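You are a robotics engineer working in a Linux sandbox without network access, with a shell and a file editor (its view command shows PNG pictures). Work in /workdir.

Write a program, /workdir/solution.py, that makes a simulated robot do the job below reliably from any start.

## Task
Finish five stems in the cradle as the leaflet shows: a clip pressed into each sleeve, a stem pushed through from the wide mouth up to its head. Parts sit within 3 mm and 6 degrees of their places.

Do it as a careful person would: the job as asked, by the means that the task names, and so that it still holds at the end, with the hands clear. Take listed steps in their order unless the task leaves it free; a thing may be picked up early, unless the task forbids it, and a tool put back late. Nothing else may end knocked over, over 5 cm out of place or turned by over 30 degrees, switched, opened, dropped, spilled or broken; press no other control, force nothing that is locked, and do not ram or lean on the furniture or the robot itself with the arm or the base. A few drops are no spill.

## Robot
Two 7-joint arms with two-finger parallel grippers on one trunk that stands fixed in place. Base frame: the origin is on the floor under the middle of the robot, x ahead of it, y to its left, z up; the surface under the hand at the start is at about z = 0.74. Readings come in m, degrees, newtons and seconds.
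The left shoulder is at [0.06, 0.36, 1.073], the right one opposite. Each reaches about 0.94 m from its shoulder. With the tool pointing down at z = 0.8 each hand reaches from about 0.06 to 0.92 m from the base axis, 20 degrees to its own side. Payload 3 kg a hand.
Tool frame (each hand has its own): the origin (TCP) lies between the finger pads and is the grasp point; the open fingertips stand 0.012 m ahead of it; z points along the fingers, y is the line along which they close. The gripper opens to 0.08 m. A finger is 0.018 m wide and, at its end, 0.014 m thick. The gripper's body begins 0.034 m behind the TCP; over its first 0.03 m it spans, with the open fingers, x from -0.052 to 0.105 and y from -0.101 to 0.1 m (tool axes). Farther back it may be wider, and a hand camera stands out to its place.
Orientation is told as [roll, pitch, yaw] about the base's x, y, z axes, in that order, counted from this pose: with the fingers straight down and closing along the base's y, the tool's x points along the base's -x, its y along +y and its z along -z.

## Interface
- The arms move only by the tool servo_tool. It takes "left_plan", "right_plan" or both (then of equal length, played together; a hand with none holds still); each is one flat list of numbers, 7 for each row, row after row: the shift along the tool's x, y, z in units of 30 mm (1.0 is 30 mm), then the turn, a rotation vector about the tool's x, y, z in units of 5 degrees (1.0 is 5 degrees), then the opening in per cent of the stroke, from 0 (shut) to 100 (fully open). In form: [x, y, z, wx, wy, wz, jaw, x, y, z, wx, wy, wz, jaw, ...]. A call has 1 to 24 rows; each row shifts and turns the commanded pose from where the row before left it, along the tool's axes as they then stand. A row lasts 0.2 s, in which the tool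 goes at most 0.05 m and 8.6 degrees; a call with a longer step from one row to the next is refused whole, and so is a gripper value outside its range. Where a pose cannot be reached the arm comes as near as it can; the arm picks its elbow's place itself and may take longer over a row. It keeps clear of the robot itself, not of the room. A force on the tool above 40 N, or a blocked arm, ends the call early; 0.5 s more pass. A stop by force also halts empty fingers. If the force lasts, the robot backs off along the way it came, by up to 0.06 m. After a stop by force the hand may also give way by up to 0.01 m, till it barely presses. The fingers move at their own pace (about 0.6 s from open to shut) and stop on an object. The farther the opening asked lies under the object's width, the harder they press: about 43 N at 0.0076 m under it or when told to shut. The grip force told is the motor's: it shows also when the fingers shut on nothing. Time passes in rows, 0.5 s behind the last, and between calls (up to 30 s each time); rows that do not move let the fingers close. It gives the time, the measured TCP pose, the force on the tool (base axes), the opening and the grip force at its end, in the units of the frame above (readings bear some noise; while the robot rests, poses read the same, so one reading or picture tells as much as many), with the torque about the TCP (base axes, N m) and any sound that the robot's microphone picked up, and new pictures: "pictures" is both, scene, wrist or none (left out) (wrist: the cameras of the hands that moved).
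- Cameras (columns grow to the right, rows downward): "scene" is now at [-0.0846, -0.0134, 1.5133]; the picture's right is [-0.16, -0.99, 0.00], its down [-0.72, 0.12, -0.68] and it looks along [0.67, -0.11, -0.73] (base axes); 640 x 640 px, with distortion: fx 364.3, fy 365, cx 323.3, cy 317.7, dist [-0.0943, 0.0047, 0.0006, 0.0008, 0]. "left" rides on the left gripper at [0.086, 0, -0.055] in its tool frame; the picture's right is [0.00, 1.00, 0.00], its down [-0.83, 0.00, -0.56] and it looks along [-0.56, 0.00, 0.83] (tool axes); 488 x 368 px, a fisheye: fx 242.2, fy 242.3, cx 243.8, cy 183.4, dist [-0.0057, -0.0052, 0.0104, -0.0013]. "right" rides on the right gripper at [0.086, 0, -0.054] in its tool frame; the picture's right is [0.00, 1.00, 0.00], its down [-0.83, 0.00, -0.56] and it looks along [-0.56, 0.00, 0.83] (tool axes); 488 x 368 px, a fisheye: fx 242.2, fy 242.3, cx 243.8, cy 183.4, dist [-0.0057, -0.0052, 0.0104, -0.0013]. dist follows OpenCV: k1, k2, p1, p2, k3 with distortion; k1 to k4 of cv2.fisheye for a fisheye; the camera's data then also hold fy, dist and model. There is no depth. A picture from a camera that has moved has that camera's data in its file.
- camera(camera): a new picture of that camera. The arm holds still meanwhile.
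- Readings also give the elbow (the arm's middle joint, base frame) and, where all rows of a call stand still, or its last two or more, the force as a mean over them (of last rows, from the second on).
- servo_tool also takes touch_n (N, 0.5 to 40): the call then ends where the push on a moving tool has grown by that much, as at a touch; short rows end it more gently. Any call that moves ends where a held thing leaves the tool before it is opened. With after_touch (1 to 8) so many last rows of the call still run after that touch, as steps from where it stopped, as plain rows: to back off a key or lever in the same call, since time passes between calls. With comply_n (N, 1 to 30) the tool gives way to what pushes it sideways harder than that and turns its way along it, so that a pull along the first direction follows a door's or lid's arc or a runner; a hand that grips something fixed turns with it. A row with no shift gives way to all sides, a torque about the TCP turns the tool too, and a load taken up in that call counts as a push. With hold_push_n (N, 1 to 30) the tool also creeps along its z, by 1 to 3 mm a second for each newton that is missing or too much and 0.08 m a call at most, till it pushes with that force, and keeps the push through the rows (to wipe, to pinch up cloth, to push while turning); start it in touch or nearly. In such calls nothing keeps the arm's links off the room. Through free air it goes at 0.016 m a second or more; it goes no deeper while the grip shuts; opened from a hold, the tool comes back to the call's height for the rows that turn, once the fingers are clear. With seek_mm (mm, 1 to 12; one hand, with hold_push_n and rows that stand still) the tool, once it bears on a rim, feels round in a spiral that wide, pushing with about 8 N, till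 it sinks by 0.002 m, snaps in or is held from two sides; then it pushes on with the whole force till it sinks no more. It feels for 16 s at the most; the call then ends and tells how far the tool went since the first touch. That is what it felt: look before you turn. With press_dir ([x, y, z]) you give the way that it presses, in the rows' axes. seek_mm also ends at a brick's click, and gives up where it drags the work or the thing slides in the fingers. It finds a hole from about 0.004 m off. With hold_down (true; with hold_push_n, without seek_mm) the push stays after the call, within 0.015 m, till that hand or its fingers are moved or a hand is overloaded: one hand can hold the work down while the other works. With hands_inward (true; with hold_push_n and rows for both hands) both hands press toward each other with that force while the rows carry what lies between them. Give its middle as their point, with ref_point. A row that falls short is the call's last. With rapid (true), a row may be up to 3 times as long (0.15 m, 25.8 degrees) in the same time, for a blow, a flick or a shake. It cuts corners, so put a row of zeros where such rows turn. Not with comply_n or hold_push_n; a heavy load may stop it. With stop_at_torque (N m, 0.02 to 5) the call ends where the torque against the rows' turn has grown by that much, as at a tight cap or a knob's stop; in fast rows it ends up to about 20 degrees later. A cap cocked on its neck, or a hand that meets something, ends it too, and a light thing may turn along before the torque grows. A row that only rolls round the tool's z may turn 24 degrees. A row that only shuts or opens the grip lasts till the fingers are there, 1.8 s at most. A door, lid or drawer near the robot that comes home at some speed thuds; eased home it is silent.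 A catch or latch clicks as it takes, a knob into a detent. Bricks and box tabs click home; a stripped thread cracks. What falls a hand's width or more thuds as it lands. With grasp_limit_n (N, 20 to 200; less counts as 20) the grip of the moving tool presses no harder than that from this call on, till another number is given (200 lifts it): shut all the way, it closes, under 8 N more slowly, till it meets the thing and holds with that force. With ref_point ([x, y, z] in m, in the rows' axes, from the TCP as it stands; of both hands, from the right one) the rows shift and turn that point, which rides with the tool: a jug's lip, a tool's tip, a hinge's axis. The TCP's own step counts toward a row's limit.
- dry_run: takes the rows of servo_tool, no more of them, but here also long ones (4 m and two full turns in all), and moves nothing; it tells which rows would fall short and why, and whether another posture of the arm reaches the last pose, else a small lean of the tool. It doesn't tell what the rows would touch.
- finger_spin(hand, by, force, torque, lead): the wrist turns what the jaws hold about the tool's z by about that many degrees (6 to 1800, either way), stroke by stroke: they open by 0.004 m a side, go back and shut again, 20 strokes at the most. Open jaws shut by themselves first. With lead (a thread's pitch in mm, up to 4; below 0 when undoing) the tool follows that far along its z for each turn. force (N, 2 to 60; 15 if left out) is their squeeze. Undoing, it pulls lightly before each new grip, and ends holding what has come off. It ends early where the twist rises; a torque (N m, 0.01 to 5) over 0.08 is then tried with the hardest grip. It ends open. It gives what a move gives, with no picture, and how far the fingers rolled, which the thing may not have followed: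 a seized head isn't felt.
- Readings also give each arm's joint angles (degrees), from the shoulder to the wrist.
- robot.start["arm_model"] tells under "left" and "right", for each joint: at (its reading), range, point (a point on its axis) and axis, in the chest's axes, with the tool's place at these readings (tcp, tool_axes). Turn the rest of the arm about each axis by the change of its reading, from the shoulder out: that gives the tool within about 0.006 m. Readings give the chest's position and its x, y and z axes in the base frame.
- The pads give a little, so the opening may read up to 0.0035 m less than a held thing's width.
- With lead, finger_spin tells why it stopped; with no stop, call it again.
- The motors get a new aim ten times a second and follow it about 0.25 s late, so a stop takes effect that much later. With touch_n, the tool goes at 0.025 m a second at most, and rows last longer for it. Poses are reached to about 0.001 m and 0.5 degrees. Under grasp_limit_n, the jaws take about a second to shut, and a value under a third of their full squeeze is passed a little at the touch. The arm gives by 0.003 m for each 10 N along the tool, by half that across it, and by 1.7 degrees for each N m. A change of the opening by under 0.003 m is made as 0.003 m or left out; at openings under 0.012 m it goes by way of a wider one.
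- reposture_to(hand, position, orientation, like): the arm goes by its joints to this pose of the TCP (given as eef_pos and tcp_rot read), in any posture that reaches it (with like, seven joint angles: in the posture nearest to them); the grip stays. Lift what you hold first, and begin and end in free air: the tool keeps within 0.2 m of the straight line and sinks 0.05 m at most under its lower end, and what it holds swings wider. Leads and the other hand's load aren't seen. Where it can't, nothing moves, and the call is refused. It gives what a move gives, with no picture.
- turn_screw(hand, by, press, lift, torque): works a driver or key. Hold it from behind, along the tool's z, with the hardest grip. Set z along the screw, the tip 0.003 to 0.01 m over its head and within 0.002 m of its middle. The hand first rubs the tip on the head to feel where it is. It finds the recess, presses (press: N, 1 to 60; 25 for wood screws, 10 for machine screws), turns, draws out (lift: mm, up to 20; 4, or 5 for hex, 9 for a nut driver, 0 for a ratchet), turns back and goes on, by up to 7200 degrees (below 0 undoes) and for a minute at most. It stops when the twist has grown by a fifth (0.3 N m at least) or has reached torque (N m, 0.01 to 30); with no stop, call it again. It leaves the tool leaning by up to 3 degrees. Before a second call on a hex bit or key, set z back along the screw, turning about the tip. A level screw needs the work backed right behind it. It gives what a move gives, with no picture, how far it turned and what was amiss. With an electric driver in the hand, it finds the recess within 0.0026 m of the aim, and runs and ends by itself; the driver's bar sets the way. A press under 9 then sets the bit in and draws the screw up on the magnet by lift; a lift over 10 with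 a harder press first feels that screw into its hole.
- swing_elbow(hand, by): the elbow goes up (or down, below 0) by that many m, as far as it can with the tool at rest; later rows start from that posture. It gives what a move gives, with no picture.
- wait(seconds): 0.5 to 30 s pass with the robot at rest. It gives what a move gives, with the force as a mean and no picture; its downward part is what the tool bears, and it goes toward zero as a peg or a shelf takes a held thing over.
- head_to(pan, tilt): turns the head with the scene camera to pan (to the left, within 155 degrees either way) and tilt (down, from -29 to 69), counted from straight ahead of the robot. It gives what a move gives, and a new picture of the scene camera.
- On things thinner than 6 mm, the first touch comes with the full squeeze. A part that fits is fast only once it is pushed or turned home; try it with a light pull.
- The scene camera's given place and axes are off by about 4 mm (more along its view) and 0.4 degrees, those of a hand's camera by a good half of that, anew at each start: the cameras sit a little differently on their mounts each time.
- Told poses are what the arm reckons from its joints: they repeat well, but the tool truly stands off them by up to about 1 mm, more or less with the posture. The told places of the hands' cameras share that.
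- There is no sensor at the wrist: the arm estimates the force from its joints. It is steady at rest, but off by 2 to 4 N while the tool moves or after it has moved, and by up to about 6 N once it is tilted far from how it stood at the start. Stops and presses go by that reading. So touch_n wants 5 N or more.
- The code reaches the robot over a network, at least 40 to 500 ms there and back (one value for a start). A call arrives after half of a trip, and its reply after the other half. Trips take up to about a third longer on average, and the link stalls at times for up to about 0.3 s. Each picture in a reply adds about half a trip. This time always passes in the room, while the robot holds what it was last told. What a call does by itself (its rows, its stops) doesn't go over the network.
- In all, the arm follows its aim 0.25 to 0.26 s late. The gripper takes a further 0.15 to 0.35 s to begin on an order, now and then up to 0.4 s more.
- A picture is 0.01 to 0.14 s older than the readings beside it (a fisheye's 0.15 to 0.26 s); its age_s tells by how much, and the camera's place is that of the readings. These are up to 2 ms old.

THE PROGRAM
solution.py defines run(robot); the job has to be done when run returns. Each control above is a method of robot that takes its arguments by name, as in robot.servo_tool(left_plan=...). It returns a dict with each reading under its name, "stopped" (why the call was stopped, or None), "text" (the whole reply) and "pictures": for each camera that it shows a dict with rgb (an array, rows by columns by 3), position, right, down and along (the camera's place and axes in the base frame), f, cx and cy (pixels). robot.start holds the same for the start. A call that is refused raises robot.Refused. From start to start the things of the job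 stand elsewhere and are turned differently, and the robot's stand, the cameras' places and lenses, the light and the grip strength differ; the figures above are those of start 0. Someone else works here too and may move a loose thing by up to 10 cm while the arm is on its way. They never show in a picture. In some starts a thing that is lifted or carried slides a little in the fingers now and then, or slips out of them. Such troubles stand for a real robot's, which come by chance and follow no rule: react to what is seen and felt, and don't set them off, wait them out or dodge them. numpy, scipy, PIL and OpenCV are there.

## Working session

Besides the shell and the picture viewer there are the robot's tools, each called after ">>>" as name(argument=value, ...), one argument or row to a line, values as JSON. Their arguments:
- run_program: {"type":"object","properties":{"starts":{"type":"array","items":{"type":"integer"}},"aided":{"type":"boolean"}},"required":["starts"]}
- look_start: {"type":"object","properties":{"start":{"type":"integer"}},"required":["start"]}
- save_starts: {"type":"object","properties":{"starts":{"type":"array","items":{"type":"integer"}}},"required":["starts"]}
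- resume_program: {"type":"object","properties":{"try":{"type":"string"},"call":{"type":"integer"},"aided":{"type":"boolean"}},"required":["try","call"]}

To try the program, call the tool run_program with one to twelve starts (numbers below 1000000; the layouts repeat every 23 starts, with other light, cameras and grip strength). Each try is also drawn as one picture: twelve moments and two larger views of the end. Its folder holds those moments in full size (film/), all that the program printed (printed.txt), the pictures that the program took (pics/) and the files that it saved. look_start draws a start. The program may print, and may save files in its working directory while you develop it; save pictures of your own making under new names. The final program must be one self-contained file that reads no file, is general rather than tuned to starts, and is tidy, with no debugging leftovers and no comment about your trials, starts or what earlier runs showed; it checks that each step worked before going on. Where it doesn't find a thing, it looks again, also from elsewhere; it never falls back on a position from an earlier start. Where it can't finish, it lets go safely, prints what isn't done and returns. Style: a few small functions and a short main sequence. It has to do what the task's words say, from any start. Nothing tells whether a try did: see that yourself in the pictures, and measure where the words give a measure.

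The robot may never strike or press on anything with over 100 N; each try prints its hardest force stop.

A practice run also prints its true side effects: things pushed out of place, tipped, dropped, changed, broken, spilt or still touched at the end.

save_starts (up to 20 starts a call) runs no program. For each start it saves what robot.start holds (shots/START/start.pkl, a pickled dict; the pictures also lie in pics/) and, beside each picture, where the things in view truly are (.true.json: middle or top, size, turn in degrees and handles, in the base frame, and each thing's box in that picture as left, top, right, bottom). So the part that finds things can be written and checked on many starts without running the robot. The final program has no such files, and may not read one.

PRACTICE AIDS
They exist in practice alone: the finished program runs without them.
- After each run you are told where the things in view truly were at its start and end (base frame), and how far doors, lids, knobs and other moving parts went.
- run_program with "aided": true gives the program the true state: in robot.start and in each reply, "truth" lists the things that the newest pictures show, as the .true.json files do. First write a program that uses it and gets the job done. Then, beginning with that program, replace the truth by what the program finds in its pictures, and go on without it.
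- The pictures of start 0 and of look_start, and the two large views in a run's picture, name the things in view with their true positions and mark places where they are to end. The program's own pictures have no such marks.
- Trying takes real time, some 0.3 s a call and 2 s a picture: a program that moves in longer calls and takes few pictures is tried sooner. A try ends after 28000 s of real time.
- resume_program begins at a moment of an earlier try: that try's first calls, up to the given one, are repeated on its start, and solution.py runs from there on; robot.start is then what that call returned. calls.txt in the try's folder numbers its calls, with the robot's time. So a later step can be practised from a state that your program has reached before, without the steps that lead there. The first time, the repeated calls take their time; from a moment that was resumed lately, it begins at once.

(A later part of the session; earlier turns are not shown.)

View /workdir/tmp/m.png

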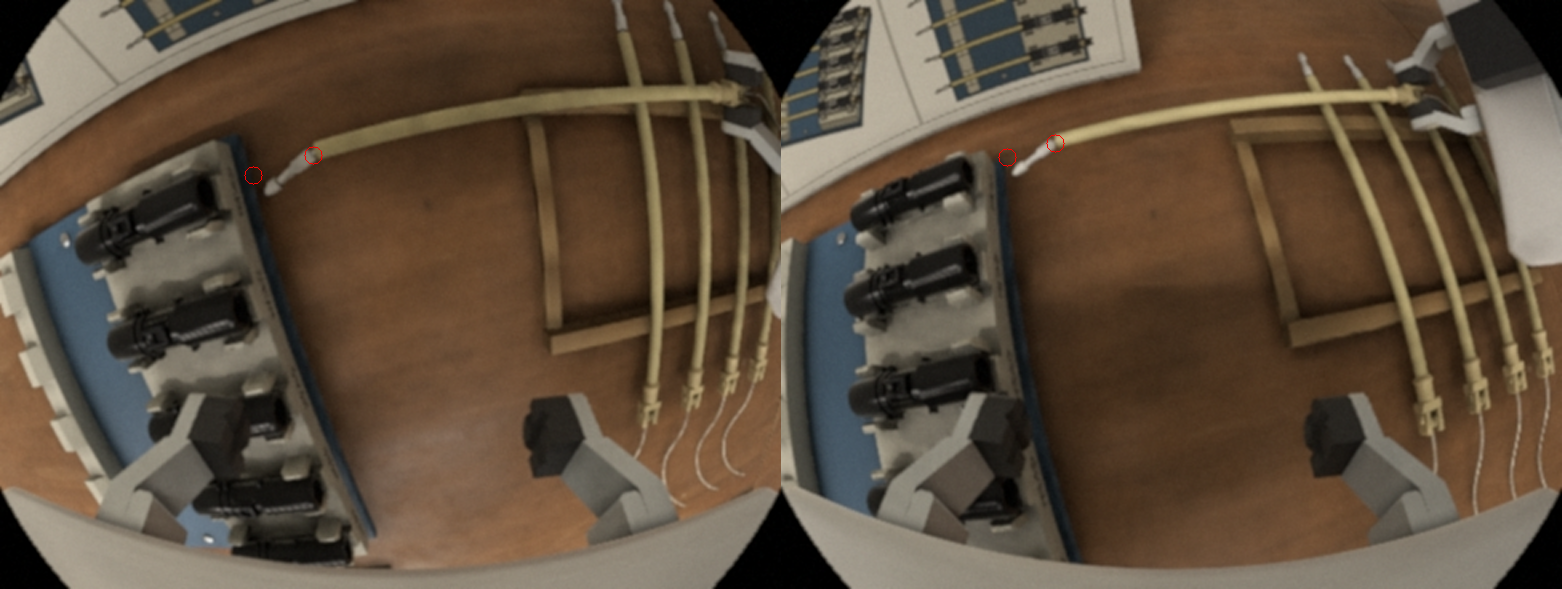

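```bash
cd /workdir && ls && cat build.sh && wc -l src/*.py && cat src/a_geometry.py src/b_vision.py
```

```text
build.sh
calib_dev.py
calib_dev2.py
calib_dev3.py
dev.py
exp_head.py
geo.py
lib0.py
lib1.py
mkcp.py
mont.py
pics
runs
shots
solution.py
src
start0
sub.py
t1.py
t10.py
t11.py
t12.py
t13.py
t14.py
t15.py
t16.py
t17.py
t18.py
t2.py
t3.py
t4.py
t5.py
t6.py
t7.py
t8.py
t9.py
t_cal.py
tmp
tv.py
up.py
#!/bin/bash
# build.sh [dev files...]
cd /workdir; cat src/a_geometry.py src/b_vision.py src/c_find.py src/d_arms.py src/e_plan.py src/f_job.py $(ls src/g_*.py src/h_*.py 2>/dev/null) "$@" > solution.py; python -c "import solution" && wc -l solution.py
   84 src/a_geometry.py
  136 src/b_vision.py
  127 src/base.py
  127 src/base_old.py
  243 src/c_find.py
  113 src/d_arms.py
  203 src/e_plan.py
  106 src/f_job.py
  165 src/g_steps.py
  120 src/h_stems.py
   45 src/survey_exp.py
   17 src/x1.py
   14 src/x2.py
   23 src/x3.py
   19 src/x4.py
   89 src/z_dev.py
 1631 total
import itertools
from dataclasses import dataclass, replace

import cv2
import numpy as np
from scipy.ndimage import distance_transform_edt, maximum_filter, minimum_filter
from scipy.spatial.transform import Rotation

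UP = np.array([0.0, 0.0, 1.0])
FINGERS_DOWN = np.diag([-1.0, 1.0, -1.0])
TABLE = 740.0


# ---------------------------------------------------------------- geometry

def turn(axes, angles):
    return Rotation.from_euler(axes, angles, degrees=True).as_matrix()


def attitude(angles):
    """Tool axes for (yaw, lean, roll). A positive lean raises the camera's side of the hand."""
    return turn('ZXY', np.asarray(angles, float)[..., [0, 2, 1]]) @ FINGERS_DOWN


def wrap(angle):
    return (angle + 180) % 360 - 180


def bearing(vector):
    return np.degrees(np.arctan2(vector[..., 1], vector[..., 0]))


def heading(yaw):
    return np.stack([np.cos(np.radians(yaw)), np.sin(np.radians(yaw)), np.zeros_like(yaw)], axis=-1)


def apart(a, b):
    """The distance between places as seen from above."""
    return np.linalg.norm(np.subtract(a, b)[..., :2], axis=-1)


def grid(*ranges):
    """Every combination of the values, one in each row."""
    return np.array(list(itertools.product(*ranges)), float)


def rod(start, end, radius):
    """The corners of a cylinder along x."""
    ring = [heading(a)[:2] * radius for a in range(0, 360, 20)]
    return np.array([[x, y, z] for x in (start, end) for y, z in ring])


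@dataclass(eq=False)
class Thing:
    """A part or fixture: where its origin is, and where its x axis points."""
    kind: str
    p: np.ndarray
    yaw: float
    score: float = 0.0

    def at(self, points):
        return self.p + np.asarray(points, float) @ turn('z', self.yaw).T

    def local(self, points):
        return (points - self.p) @ turn('z', self.yaw)


# ---------------------------------------------------------------- the parts and the cradle

SHAPES = {
    'sleeve': [rod(-34, -8, 8), rod(-8, 34, 7.4), grid((-5.5, 9.5), (-5.5, 5.5), (0, 8.5))]
              + [grid((x - 0.9, x + 0.9), (-11.5, 11.5), (-1.5, 0.5)) for x in (-8.4, 10.6, 15.2)],
    'clip': [grid((-5.8, 5.8), (-3.8, 3.8), (-2.5, 2.5))],
    'clip face down': [grid((-5.8, 5.8), (-3.8, 3.8), (-2.5, 2.5))],
    'clip on its side': [grid((-5.8, 5.8), (-2.5, 2.5), (-3.8, 3.8))],
    'stem': [grid((0, 15), (-5.75, 5.75), (-4, 4)), rod(15, 26, 4), rod(26, 203, 3.25)],
    'shaft': [rod(-60, 60, 3.25)],
    'tip': [rod(0, 9, 2.7), rod(9, 15, 1.6), rod(15, 22, 2.5)],
    'bar': [grid((-90, 90), (-18, 18), (0, 4)), grid((-90, 90), (-5, 5), (0, 12))],
}
STRIP = (38.0, 112.5)
CRADLE_BLOCKS = [((-116, 116), (-41, 149), 8), ((-113, 113), (-38, 38), 30), ((-113, 113), (112.5, 132), 27),
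                 ((-107, 107), (-33, -22), 38), ((-107, 107), (22, 33), 38)]
MAP_X, MAP_Y = np.arange(400, 1060), np.arange(-660, 700)


# ---------------------------------------------------------------- pictures

PAD_BIAS = np.array([3.05, -0.03, -2.01])


def finger_solids(gap):
    """Pads and links of both fingers, in the tool's axes."""
    sections = [(12, 0, 14), (-6, 0, 15), (-20, 12, 28), (-34, 12, 28)]
    rings = [grid((-9, 9), (gap / 2 + inner, gap / 2 + outer), [z]) for z, inner, outer in sections]
    return [np.vstack(pair) * [1, side, 1] for pair in zip(rings, rings[1:]) for side in (1, -1)]


def sample(image, pixels):
    flat = np.asarray(pixels, np.float32).reshape(-1, pixels.shape[-2], 2)
    values = cv2.remap(image, flat, None, cv2.INTER_LINEAR, borderMode=cv2.BORDER_REPLICATE)
    return values.reshape(pixels.shape[:-1] + image.shape[2:])


def blur(image, sigma):
    return cv2.GaussianBlur(image, (0, 0), sigma)


def camera_pose(picture):
    return np.array(picture['position']) * 1000, np.array([picture[key] for key in ('right', 'down', 'along')])


class View:
    """A hand camera's picture, with the pose of the hand that took it."""

    def __init__(self, picture, hand):
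        self.picture, self.hand = picture, hand
        given_place, self.axes = camera_pose(picture)
        self.tool_axes, self.gap = self.axes.T @ hand.camera_axes, hand.gap
        self.tcp = given_place - self.tool_axes @ hand.camera_place
        self.place = given_place + self.tool_axes @ hand.camera_offset
        self.focal = np.array([picture['f'], picture['fy']])
        self.centre = np.array([picture['cx'], picture['cy']])
        self.lens = np.r_[picture['dist'][::-1], 1.0]
        self.colour = np.log(blur(picture['rgb'].astype(np.float32), 0.5) + 10)
        self.light = self.colour.max(axis=2)
        self.warmth = self.colour[..., 0] - self.colour[..., 2]
        self.unblack = self.light + 0.6 * np.abs(self.warmth - 0.1)
        self.unlike_stem = -self.colour[..., 1]
        self.free = self.free_of_hand()

    def project(self, points):
        d = (points - self.place) @ self.axes.T
        radius = np.hypot(d[..., 0], d[..., 1]) + 1e-9
        angle = np.arctan2(radius, d[..., 2])
        scale = angle * np.polyval(self.lens, angle ** 2) / radius
        return d[..., :2] * scale[..., None] * self.focal + self.centre

    def from_tool(self, points):
        return self.tcp + points @ self.tool_axes.T

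    def free_of_hand(self):
        mask = np.zeros(self.light.shape, np.uint8)
        cv2.circle(mask, self.centre.astype(int).tolist(), int(self.focal[0]), 1, -1)
        mask[[0, -1]] = 0
        body = [grid((-21, 21), (y, y + 20), (-34, -60)) for y in range(-100, 100, 20)]
        for solid in finger_solids(self.gap) + body:
            hull = cv2.convexHull(self.project(self.from_tool(solid)).round().astype(np.int32))
            cv2.fillConvexPoly(mask, hull, 0)
        return cv2.erode(mask, np.ones((3, 3)))

    def shows(self, points):
        return sample(self.free, self.project(points)) > 0

    def outline(self, solids, spacing):
        """Visible points on the outline of convex solids, and the outward normals in the picture."""
        pixels = [self.project(solid).astype(np.float32) for solid in solids]
        hulls = [cv2.convexHull(corners, returnPoints=False).ravel() for corners in pixels]
        points, normals = [], []
        for solid, corners, hull in zip(solids, pixels, hulls):
            for a, b in zip(hull, np.roll(hull, -1)):
                count = max(round(np.linalg.norm(solid[b] - solid[a]) / spacing), 1)
                along = corners[b] - corners[a]
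                if np.linalg.norm(along) > 0.8:
                    points += list(solid[a] + np.outer((np.arange(count) + 0.5) / count, solid[b] - solid[a]))
                    normals += [np.array([along[1], -along[0]]) / np.linalg.norm(along)] * count
        points, normals = np.array(points), np.array(normals)
        beside = self.project(points) + normals
        keep = self.shows(points)
        for corners, hull in zip(pixels, hulls):
            keep &= [cv2.pointPolygonTest(corners[hull], pixel, False) < 0 for pixel in beside.tolist()]
        return points[keep], normals[keep]

    def align(self, image, points, normals, motions, reach):
        """How far along each motion the edges fit the image's outward rises best, and how well."""
        if len(points) < 6:
            return np.zeros(len(motions)), 0.0
        motions = np.array([np.broadcast_to(motion, points.shape) for motion in motions])
        per_pixel = 1 / np.linalg.norm(self.project(points + motions) - self.project(points), axis=2).mean(axis=1)
        counts = np.ceil(np.divide(reach, 1.5 * per_pixel))
        stages = [(grid(*[np.arange(-n, n + 1) for n in counts]) * 1.5, 1.2, 1.8)]
        stages += [(grid(*[range(-2, 3) if n else [0] for n in counts]) * step, 0.6, 1.1) for step in (0.6, 0.25, 0.1)]
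        best = np.zeros(len(motions))
        for steps, sigma, width in stages:
            trials, smooth = best + steps * per_pixel, blur(image, sigma)
            pixels = self.project(points + np.tensordot(trials, motions, 1))
            rise = sample(smooth, pixels + normals * width) - sample(smooth, pixels - normals * width)
            scores = np.tanh(rise / 0.6).mean(axis=1)
            best = trials[scores.argmax()]
        return best, scores.max()

    def slide(self, image, thing, points, normals, reach):
        """The thing, shifted and turned on its level to where its edges fit best."""
        motions = [heading(thing.yaw), heading(thing.yaw + 90), np.cross(UP, points - thing.p) * np.pi / 180]
        (x, y, spin), score = self.align(image, points, normals, motions, reach)
        return replace(thing, p=thing.at([x, y, 0]), yaw=wrap(thing.yaw + spin), score=score)

    def fit(self, thing, reach, image=None):
        """Fits the outline of a thing that is lower in the image than its ground: by default, blacker."""
        solids = [thing.at(solid) for solid in SHAPES[thing.kind]]
        return self.slide(self.unblack if image is None else image, thing, *self.outline(solids, 1.0), reach)


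def camera_offset(view):
    """How far the camera sits from its given place, from the edges of the open pads."""
    points, outward = [], []
    for side in (1, -1):
        edges = [((8, 8.1, -5), (7.9, 8.1, 9.9), (0, 1, 0)), ((-8, 6.9, -5), (8, 6.7, -5), (0, 1, 0)),
                 ((-8, 1, -5), (-8, 6.9, -5), (0, 0, -1)), ((7.9, 2, 9.9), (7.9, 8.1, 9.9), (0, 0, 1))]
        for start, end, away in edges:
            line = (np.linspace(start, end, 16)[2:-2] + [0, view.gap / 2, 0]) * [1, side, 1]
            pixels = view.project(view.from_tool(line))
            normal = np.gradient(pixels, axis=0)[:, ::-1] * [1, -1]
            beyond = view.project(view.from_tool(line + np.multiply(away, [1, side, 1]) * 0.1)) - pixels
            normal *= np.sign((normal * beyond).sum(axis=1, keepdims=True))
            points.append(line + PAD_BIAS)
            outward.append(normal / np.linalg.norm(normal, axis=1, keepdims=True))
    shift, score = view.align(view.light, view.from_tool(np.vstack(points)), np.vstack(outward),
                              view.tool_axes.T, [7, 6, 7])
    return -shift, score
```

```bash
cd /workdir && cat src/c_find.py src/d_arms.py
```

```text
# ---------------------------------------------------------------- finding things

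def level(xs, ys, z):
    return np.stack(np.broadcast_arrays(xs[:, None], ys[None, :], z), axis=-1).astype(float)


def from_above(view, image, places):
    """The image's values at these places, and which of them the camera sees steeply enough."""
    pixels = view.project(places)
    steep = apart(places, view.place) < 1.3 * (view.place[2] - places[..., 2])
    return sample(image, pixels), (sample(view.free, pixels) > 0) & steep


def around(view, z):
    return level(*[np.arange(middle - 240, middle + 240, 2.0) for middle in view.place[:2]], z)


def shifted(image, by):
    return cv2.warpAffine(image, np.float32([[1, 0, -by[1]], [0, 1, -by[0]]]), image.shape[::-1],
                          borderMode=cv2.BORDER_REPLICATE)


def peaks(strength, valid, spacing, least):
    found = np.argwhere((strength == maximum_filter(strength, spacing)) & (strength > least) & valid)
    return sorted(map(tuple, found), key=lambda cell: -strength[cell])


def dark_lines(image, length, flank, step):
    """For each cell: how much darker than both its flanks a line through it is, and its direction."""
    yaws, answers = np.arange(0, 180, step), []
    for yaw in yaws:
        kernel = np.zeros((length + 1, length + 1), np.uint8)
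        ends = [(8 * length * (1 + side * heading(yaw)[1::-1])).astype(int).tolist() for side in (1, -1)]
        cv2.line(kernel, *ends, 255, 1, cv2.LINE_AA, 4)
        line = cv2.filter2D(image, -1, kernel / kernel.sum())
        answers.append(np.minimum(*[shifted(line, heading(yaw + side) * flank) for side in (90, -90)]) - line)
    return np.max(answers, axis=0), yaws[np.argmax(answers, axis=0)]


def dark_spots(image, radius):
    """For each cell: how much darker it is than most of a ring round it."""
    ring = np.sort([shifted(image, heading(yaw) * radius) for yaw in np.arange(0, 360, 22.5)], axis=0)
    return ring[2] - image


def share_of_views(views, warmth):
    """The cells of the table's map that most views show to be cooler in colour than this."""
    cool, seen = 0, 0
    for view in views:
        image, valid = from_above(view, view.warmth, level(MAP_X, MAP_Y, TABLE + 4))
        cool, seen = cool + (valid & (image < warmth)), seen + valid
    return cv2.morphologyEx(np.uint8(cool > 0.4 * seen), cv2.MORPH_CLOSE, np.ones((7, 7)))


def spot_cradle(views):
    """The cradle's rough place, from the broad blue strip between its seats and its rest bar."""
    blue = cv2.morphologyEx(share_of_views(views, -0.2), cv2.MORPH_OPEN, np.ones((25, 25)))
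    for contour in cv2.findContours(blue, cv2.RETR_EXTERNAL, cv2.CHAIN_APPROX_NONE)[0]:
        (column, row), sides, angle = cv2.minAreaRect(contour)
        if 200 < max(sides) < 260 and 48 < min(sides) < 120:
            strip = Thing('cradle', np.array([MAP_X[0] + row, MAP_Y[0] + column, TABLE]), (45 - angle) % 90 - 45)
            return replace(strip, p=strip.at([0, -np.mean(STRIP), 0]))
    return None


def fit_cradle(view, cradle):
    """Fits the edges of the blue strip; the camera has to be above the strip."""
    for reach in ([10, 12, 3], [2, 2, 1]):
        strip = cradle.at(grid((-116, 116), STRIP, [8]))
        cradle = view.slide(view.warmth, cradle, *view.outline([strip], 3.0), reach)
    return cradle


def block_shift(view, cradle):
    """How far along the seats this picture shows their block to be from where the cradle is thought to stand."""
    points, normals = view.outline([cradle.at(grid((-113, 113), (-37.6, 38.9), [27]))], 1.0)
    x, y, _ = cradle.local(points).T
    near, across = (abs(x - cradle.local(view.place)[0]) < 80) & (abs(x) < 112), heading(cradle.yaw + 90)
    image = np.abs(view.warmth - 0.1) - 0.7 * view.colour.min(axis=2)
    (shift, _), score = view.align(image, points[near], normals[near], [across, np.outer(np.sign(y[near]), across)], [4, 1])
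    return across * shift * (score > 0.15)


def fit_stem(view, stem, reach):
    """Fits a stem's outline; the head's edges are taken closer together, so that they count."""
    head, neck, shaft = [stem.at(solid) for solid in SHAPES['stem']]
    points, normals = view.outline([head, neck, shaft], 0.7)
    keep = (stem.local(points)[:, 0] < 27) | (np.arange(len(points)) % 6 == 0)
    return view.slide(-view.colour[..., 1], stem, points[keep], normals[keep], reach)


def find_stems(view):
    """The stems that lie on the table or on their rest; a stem's origin is the back of its head."""
    places = around(view, TABLE + 15)
    dim, valid = from_above(view, blur(-view.colour[..., 1], 1.0), places)
    yellow = np.abs(from_above(view, blur(view.warmth, 1.0), places)[0] - 0.42) < 0.28
    strength, yaws = dark_lines(np.where(valid, dim, np.median(dim)), 70, 4, 2.5)
    stems = []
    for cell in peaks(strength, valid & yellow, 9, 0.35):
        if not any(covers(stem, places[cell]) for stem in stems):
            line = view.fit(Thing('shaft', places[cell], yaws[cell]), [0, 3, 3], -view.colour[..., 1])
            ways = [Thing('stem', line.at([-105 * side, 0, 0]), line.yaw + 90 - 90 * side) for side in (1, -1)]
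            stem = fit_stem(view, max((fit_stem(view, way, [70, 0, 0]) for way in ways), key=score_of), [3, 2, 1])
            if stem.score > 0.52 and view.shows(stem.at(grid((-5, 20, 60), [0], [0]))).all():
                stems.append(stem)
    return stems


def find_bar(view):
    """The white bar that may lie among the parts."""
    places = around(view, TABLE + 4)
    image, valid = from_above(view, view.warmth, places)
    strength, yaws = dark_lines(blur(image, 3.0), 80, 13, 6)
    bars = [view.fit(Thing('bar', places[cell] * [1, 1, 0] + TABLE * UP, yaws[cell]), [14, 6, 4], view.warmth)
            for cell in peaks(strength, valid & (np.abs(image - 0.1) < 0.3), 31, 0.25)]
    return [bar for bar in bars if bar.score > 0.3 and view.shows(bar.at(grid((-80, 80), [0], [0]))).all()]


def read_clip(view, seen, yaw):
    """Fits a clip in a close picture. Face up, it shows a dark recess away from its roller's end."""
    flat, upright = [max((view.fit(Thing(kind, seen.p + rise * UP, yaw + spin), [2, 2, 15]) for spin in range(-75, 90, 30)),
                         key=score_of) for kind, rise in (('clip', 0), ('clip on its side', 1.3))]
    behind, ahead, rails = [np.median(sample(view.light, view.project(flat.at(grid(xs, ys, [2]))))) for xs, ys in (
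        ((-3, -2.5, -2, -1.5), (-1.2, 0, 1.2)), ((1.5, 2, 2.5, 3), (-1.2, 0, 1.2)), (range(-3, 4), (-2.9, 2.9)))]
    if abs(np.median(sample(view.warmth, view.project(flat.at(grid(range(-4, 5), (-2, 0, 2), [2]))))) - 0.1) > 0.27:
        return replace(flat, score=0)
    if min(rails - min(ahead, behind), abs(ahead - behind)) > 0.15:
        return flat if behind < ahead else replace(flat, yaw=wrap(flat.yaw + 180))
    return max(replace(flat, kind='clip face down'), upright, key=score_of)


def covers(part, p):
    corners = np.vstack(SHAPES[part.kind])[:, :2]
    return ((corners.min(axis=0) - 5 < part.local(p)[:2]) & (part.local(p)[:2] < corners.max(axis=0) + 5)).all()


def score_of(thing):
    return thing.score


def cell_of(points):
    return (np.clip(points[..., 0] - MAP_X[0] + 0.5, 0, len(MAP_X) - 1).astype(int),
            np.clip(points[..., 1] - MAP_Y[0] + 0.5, 0, len(MAP_Y) - 1).astype(int))


def paint(heights, corners):
    """Raises a height map to the top of a convex solid."""
    hull = cv2.convexHull(np.int32(cell_of(corners)[::-1]).T.copy())
    mask = cv2.fillConvexPoly(np.zeros(heights.shape, np.uint8), hull, 1)
    heights[mask > 0] = np.maximum(heights[mask > 0], corners[:, 2].max())


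class Bench:
    """What is known of the table: the cradle, the leaflet behind it and the loose things."""

    def __init__(self):
        self.cradle, self.things, self.seated, self.doubt = None, [], [], 0
        self.fixed = np.full((len(MAP_X), len(MAP_Y)), TABLE, np.float32)
        self.leaflet = self.fixed + np.float32(60 + 1.75 * np.maximum(MAP_X - 900, 0))[:, None]
        self.in_the_way = self.fixed.copy()

    def furnish(self, cradle, views):
        """Maps the cradle, the rest under the stems, and the leaflet."""
        self.cradle, stems = cradle, self.loose('stem')
        for xs, ys, top in CRADLE_BLOCKS:
            paint(self.fixed, cradle.at(grid(xs, ys, [top])))
        if stems:
            middle = Thing('rest', np.median([stem.p for stem in stems], axis=0), np.median([stem.yaw for stem in stems]))
            paint(self.fixed, middle.at(grid((55, 175), (-95, 95), [-3])))
        self.in_the_way = maximum_filter(np.where(self.fixed > TABLE + 8, self.fixed + 10, 0), 3)
        pale = share_of_views(views, 0.36) * (maximum_filter(self.fixed, 15) == TABLE)
        pale[MAP_X < cradle.p[0] + 90] = 0
        behind = np.maximum.accumulate(cv2.morphologyEx(pale, cv2.MORPH_OPEN, np.ones((31, 61))), axis=0)
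        behind[MAP_X > cradle.p[0] + 200] = 1
        self.leaflet = np.float32(TABLE + 1.75 * np.cumsum(maximum_filter(behind, (9, 21)), axis=0))

    def seats(self):
        """Where the sleeves belong, the farthest first."""
        return [Thing('sleeve', self.cradle.at([x, 0, 35]), self.cradle.yaw + 90) for x in (90, 45, 0, -45, -90)]

    def floor(self, points):
        return self.fixed[cell_of(points)]

    def open_to(self, view, points):
        """Which points are on the table, and not hidden by the cradle or what is seated in it."""
        rays = [points + (view.place - points) * rise / (view.place[2] - points[..., 2:]) for rise in (0, 10, 20, 30)]
        x, y = np.moveaxis(self.cradle.local(points)[..., :2], -1, 0)
        return (np.all([self.in_the_way[cell_of(ray)] < ray[..., 2] for ray in rays], axis=0)
                & (self.leaflet[cell_of(points)] == TABLE) & (x > -247) & (y > -420) & (y < 480))

    def resting(self, view, kind, p, yaw):
        """The part that is seen in the direction of p, lying on the table or on the cradle's plate."""
        z = min(self.floor(p), TABLE + 8) - SHAPES[kind][0][:, 2].min()
        return Thing(kind, view.place + (p - view.place) * (view.place[2] - z) / (view.place[2] - p[2]), yaw)

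    def dark_parts(self, view):
        """The sleeves and clips that a picture from above shows."""
        places = around(view, TABLE + 5)
        image, valid = from_above(view, blur(view.unblack, 1.0), places)
        tint = 1.5 * np.maximum(np.abs(from_above(view, blur(view.warmth, 1.0), places)[0] - 0.1) - 0.2, 0)
        valid = minimum_filter(valid, 5) & self.open_to(view, places)
        found = []
        strength, yaws = dark_lines(blur(image, 1.5), 30, 9, 10)
        for cell in peaks(strength - tint, valid, 15, 0.7):
            rough = view.fit(self.resting(view, 'sleeve', places[cell], yaws[cell]), [14, 5, 10])
            sleeve = max((view.fit(replace(rough, yaw=rough.yaw + flip), [3, 2, 4]) for flip in (0, 180)), key=score_of)
            if sleeve.score > 0.45 and not any(covers(other, sleeve.p) for other in found):
                found.append(sleeve)
        strength = dark_spots(blur(image, 0.7), 5.5) - tint
        for cell in peaks(strength, valid, 7, 0.55):
            clip = replace(self.resting(view, 'clip', places[cell], 0), score=strength[cell] / 2.5)
            if not any(covers(other, clip.p) for other in found):
                found.append(clip)
        return found

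    def loose(self, kind):
        return [thing for thing in self.things if thing.kind.startswith(kind)]

    def note(self, sightings):
        """Each sighting takes the place of what was thought to lie there."""
        for new in sorted(sightings, key=score_of):
            middle = new.at(np.vstack(SHAPES[new.kind]).mean(axis=0))
            self.things = [old for old in self.things if old.kind[:4] != new.kind[:4] or not covers(old, middle)] + [new]
        self.things = [thing for thing in self.things if thing.kind != 'clip'
                       or not any(covers(sleeve, thing.p) for sleeve in self.loose('sleeve'))]

    def heights(self, without=None):
        """The height of everything that a hand could run into."""
        heights = np.maximum(self.fixed, self.leaflet)
        for thing in self.things + self.seated:
            for solid in SHAPES[thing.kind] * (thing is not without):
                paint(heights, thing.at(solid))
        return heights

    def free_spots(self, part):
        """Places on the table with room to set this part down and take it again."""
        spots = grid(np.arange(570, 780, 20), self.cradle.p[1] + np.arange(-120, 390, 20), [TABLE])
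        room = distance_transform_edt(self.heights(part) == TABLE)[cell_of(spots)]
        spots, room = spots[room > 22 + SHAPES[part.kind][0].max()], room[room > 22 + SHAPES[part.kind][0].max()]
        effort = apart(spots, [600, 100, 0]) - 4 * np.minimum(room, 60)
        return spots[np.argsort(effort)] - SHAPES[part.kind][0][:, 2].min() * UP


# ---------------------------------------------------------------- the arms

class Hand:
    """One arm. Rows are relative, so the commanded pose (aim, angles) is kept here."""

    def __init__(self, robot, name):
        self.robot, self.name = robot, name
        self.side = 1 if name == 'left' else -1
        self.shoulder = 1000 * np.add(robot.start['chest position'], robot.start['arm_model'][name]['point'][0])
        self.snaps = 0
        self.read(robot.start)
        self.sync()
        self.jaw = self.gap
        place, axes = camera_pose(robot.start['pictures'][name])
        self.camera_place, self.camera_axes = self.axes.T @ (place - self.p), axes @ self.axes
        self.camera_offset = np.zeros(3)

    def read(self, reply):
        self.p = np.array(reply[self.name + '_eef_pos']) * 1000
        self.axes = turn('xyz', reply[self.name + '_tcp_rot']) @ FINGERS_DOWN
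        self.gap = reply[self.name + '_finger_gap'] * 1000
        self.twist = reply[self.name + '_joint angles'][6]
        self.snaps += reply['text'].count('snap')

    def measured_angles(self):
        yaw, roll, lean = Rotation.from_matrix(self.axes @ FINGERS_DOWN).as_euler('ZXY', degrees=True)
        rough = bearing(self.p - self.shoulder) + self.side * self.twist
        return np.array([rough + wrap(yaw - rough), lean, roll])

    def sync(self):
        self.aim, self.angles = self.p, self.measured_angles()

    def reach(self, p, angles):
        """Whether the arm is long enough and its wrist turns far enough; and the yaw as the wrist counts it."""
        along = attitude(angles)[..., 2]
        to_wrist = p - 207 * along - self.shoulder
        span = np.hypot((to_wrist * along).sum(axis=-1), np.linalg.norm(np.cross(to_wrist, along), axis=-1) - 88)
        twist = wrap(self.side * (bearing(to_wrist) - np.asarray(angles)[..., 0]) - 45) + 45
        return (span > 330) & (span < 715) & (np.abs(twist - 45) < 140), bearing(to_wrist) - self.side * twist

    def rows(self, way, step, swing):
        """Servo rows through a list of (place, angles), from the commanded pose on."""
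        rows, p, angles = [], self.aim, self.angles
        for goal, goal_angles in way:
            count = int(np.ceil(max(np.linalg.norm(goal - p) / step, np.linalg.norm(goal_angles - angles) / swing, 1)))
            for next_p, next_angles in zip(np.linspace(p, goal, count + 1)[1:], np.linspace(angles, goal_angles, count + 1)[1:]):
                axes = attitude(angles)
                spin = Rotation.from_matrix(axes.T @ attitude(next_angles)).as_rotvec(degrees=True)
                rows.append(np.r_[axes.T @ (next_p - p) / 30, spin / 5, np.clip(self.jaw / 0.8, 0, 100)])
                p, angles = next_p, next_angles
        return rows

    def follow(self, way, jaw=None, step=45, swing=8, rest=0, **options):
        """Moves through the poses; False if the move was stopped."""
        self.jaw = self.jaw if jaw is None else jaw
        rows = self.rows(way + way[-1:] * rest, step, swing)
        for first in range(0, len(rows), 24):
            reply = self.robot.servo_tool(**{self.name + '_plan': np.ravel(rows[first:first + 24]).tolist()}, **options)
            self.read(reply)
            if reply['stopped'] or 'out of reach' in reply['text']:
                self.sync()
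                return False
        self.aim, self.angles = way[-1]
        return True

    def go(self, p, angles=None, **options):
        return self.follow([(p, self.angles if angles is None else angles)], **options)

    def rise(self, by, **options):
        return self.go(self.aim + by * UP, **options)

    def grip(self, jaw, **options):
        return self.go(self.aim, jaw=jaw, **options)

    def settle(self, p, within):
        """Moves to p nearby, and corrects the aim till the hand is measured to stand there."""
        if np.linalg.norm(p - self.p) > 2:
            self.go(p, rest=1)
        for _ in range(4):
            if np.abs(p - self.p).max() < within or not self.go(self.aim + 0.7 * (p - self.p), rest=1):
                break

    def lower(self, p):
        """Lowers the hand to p; False if it touched something on the way."""
        self.settle(np.r_[p[:2], self.p[2]], 0.9)
        for height in (p[2] + 9, p[2]):
            if self.p[2] > height + 1 and not self.rise(height - self.p[2], touch_n=6):
                return self.p[2] < p[2] + 2
            self.settle(np.r_[p[:2], min(height, self.p[2] + 2)], 0.7)
        return True

    def press(self):
        """Presses down with a growing force till something snaps, and eases off again."""
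        start, aim, snaps = self.p, self.aim, self.snaps
        down = 0.15 * heading(bearing(self.shoulder - start)) - UP
        for depth in (5, 3, 3, 3, 3):
            if self.snaps == snaps:
                self.go(self.aim + depth * down + (start - self.p) * [0.6, 0.6, 0], step=1.7)
        self.go(aim, step=5, rest=1)
        return self.snaps > snaps

    def let_go(self):
        self.grip(min(self.gap + 13, 80))
        self.rise(20, step=10)

    def holds(self):
        return self.jaw == 0 and self.gap > 3

    def look(self):
        self.go(self.aim, rest=1)
        return View(self.robot.camera(camera=self.name)['pictures'][self.name], self)
```

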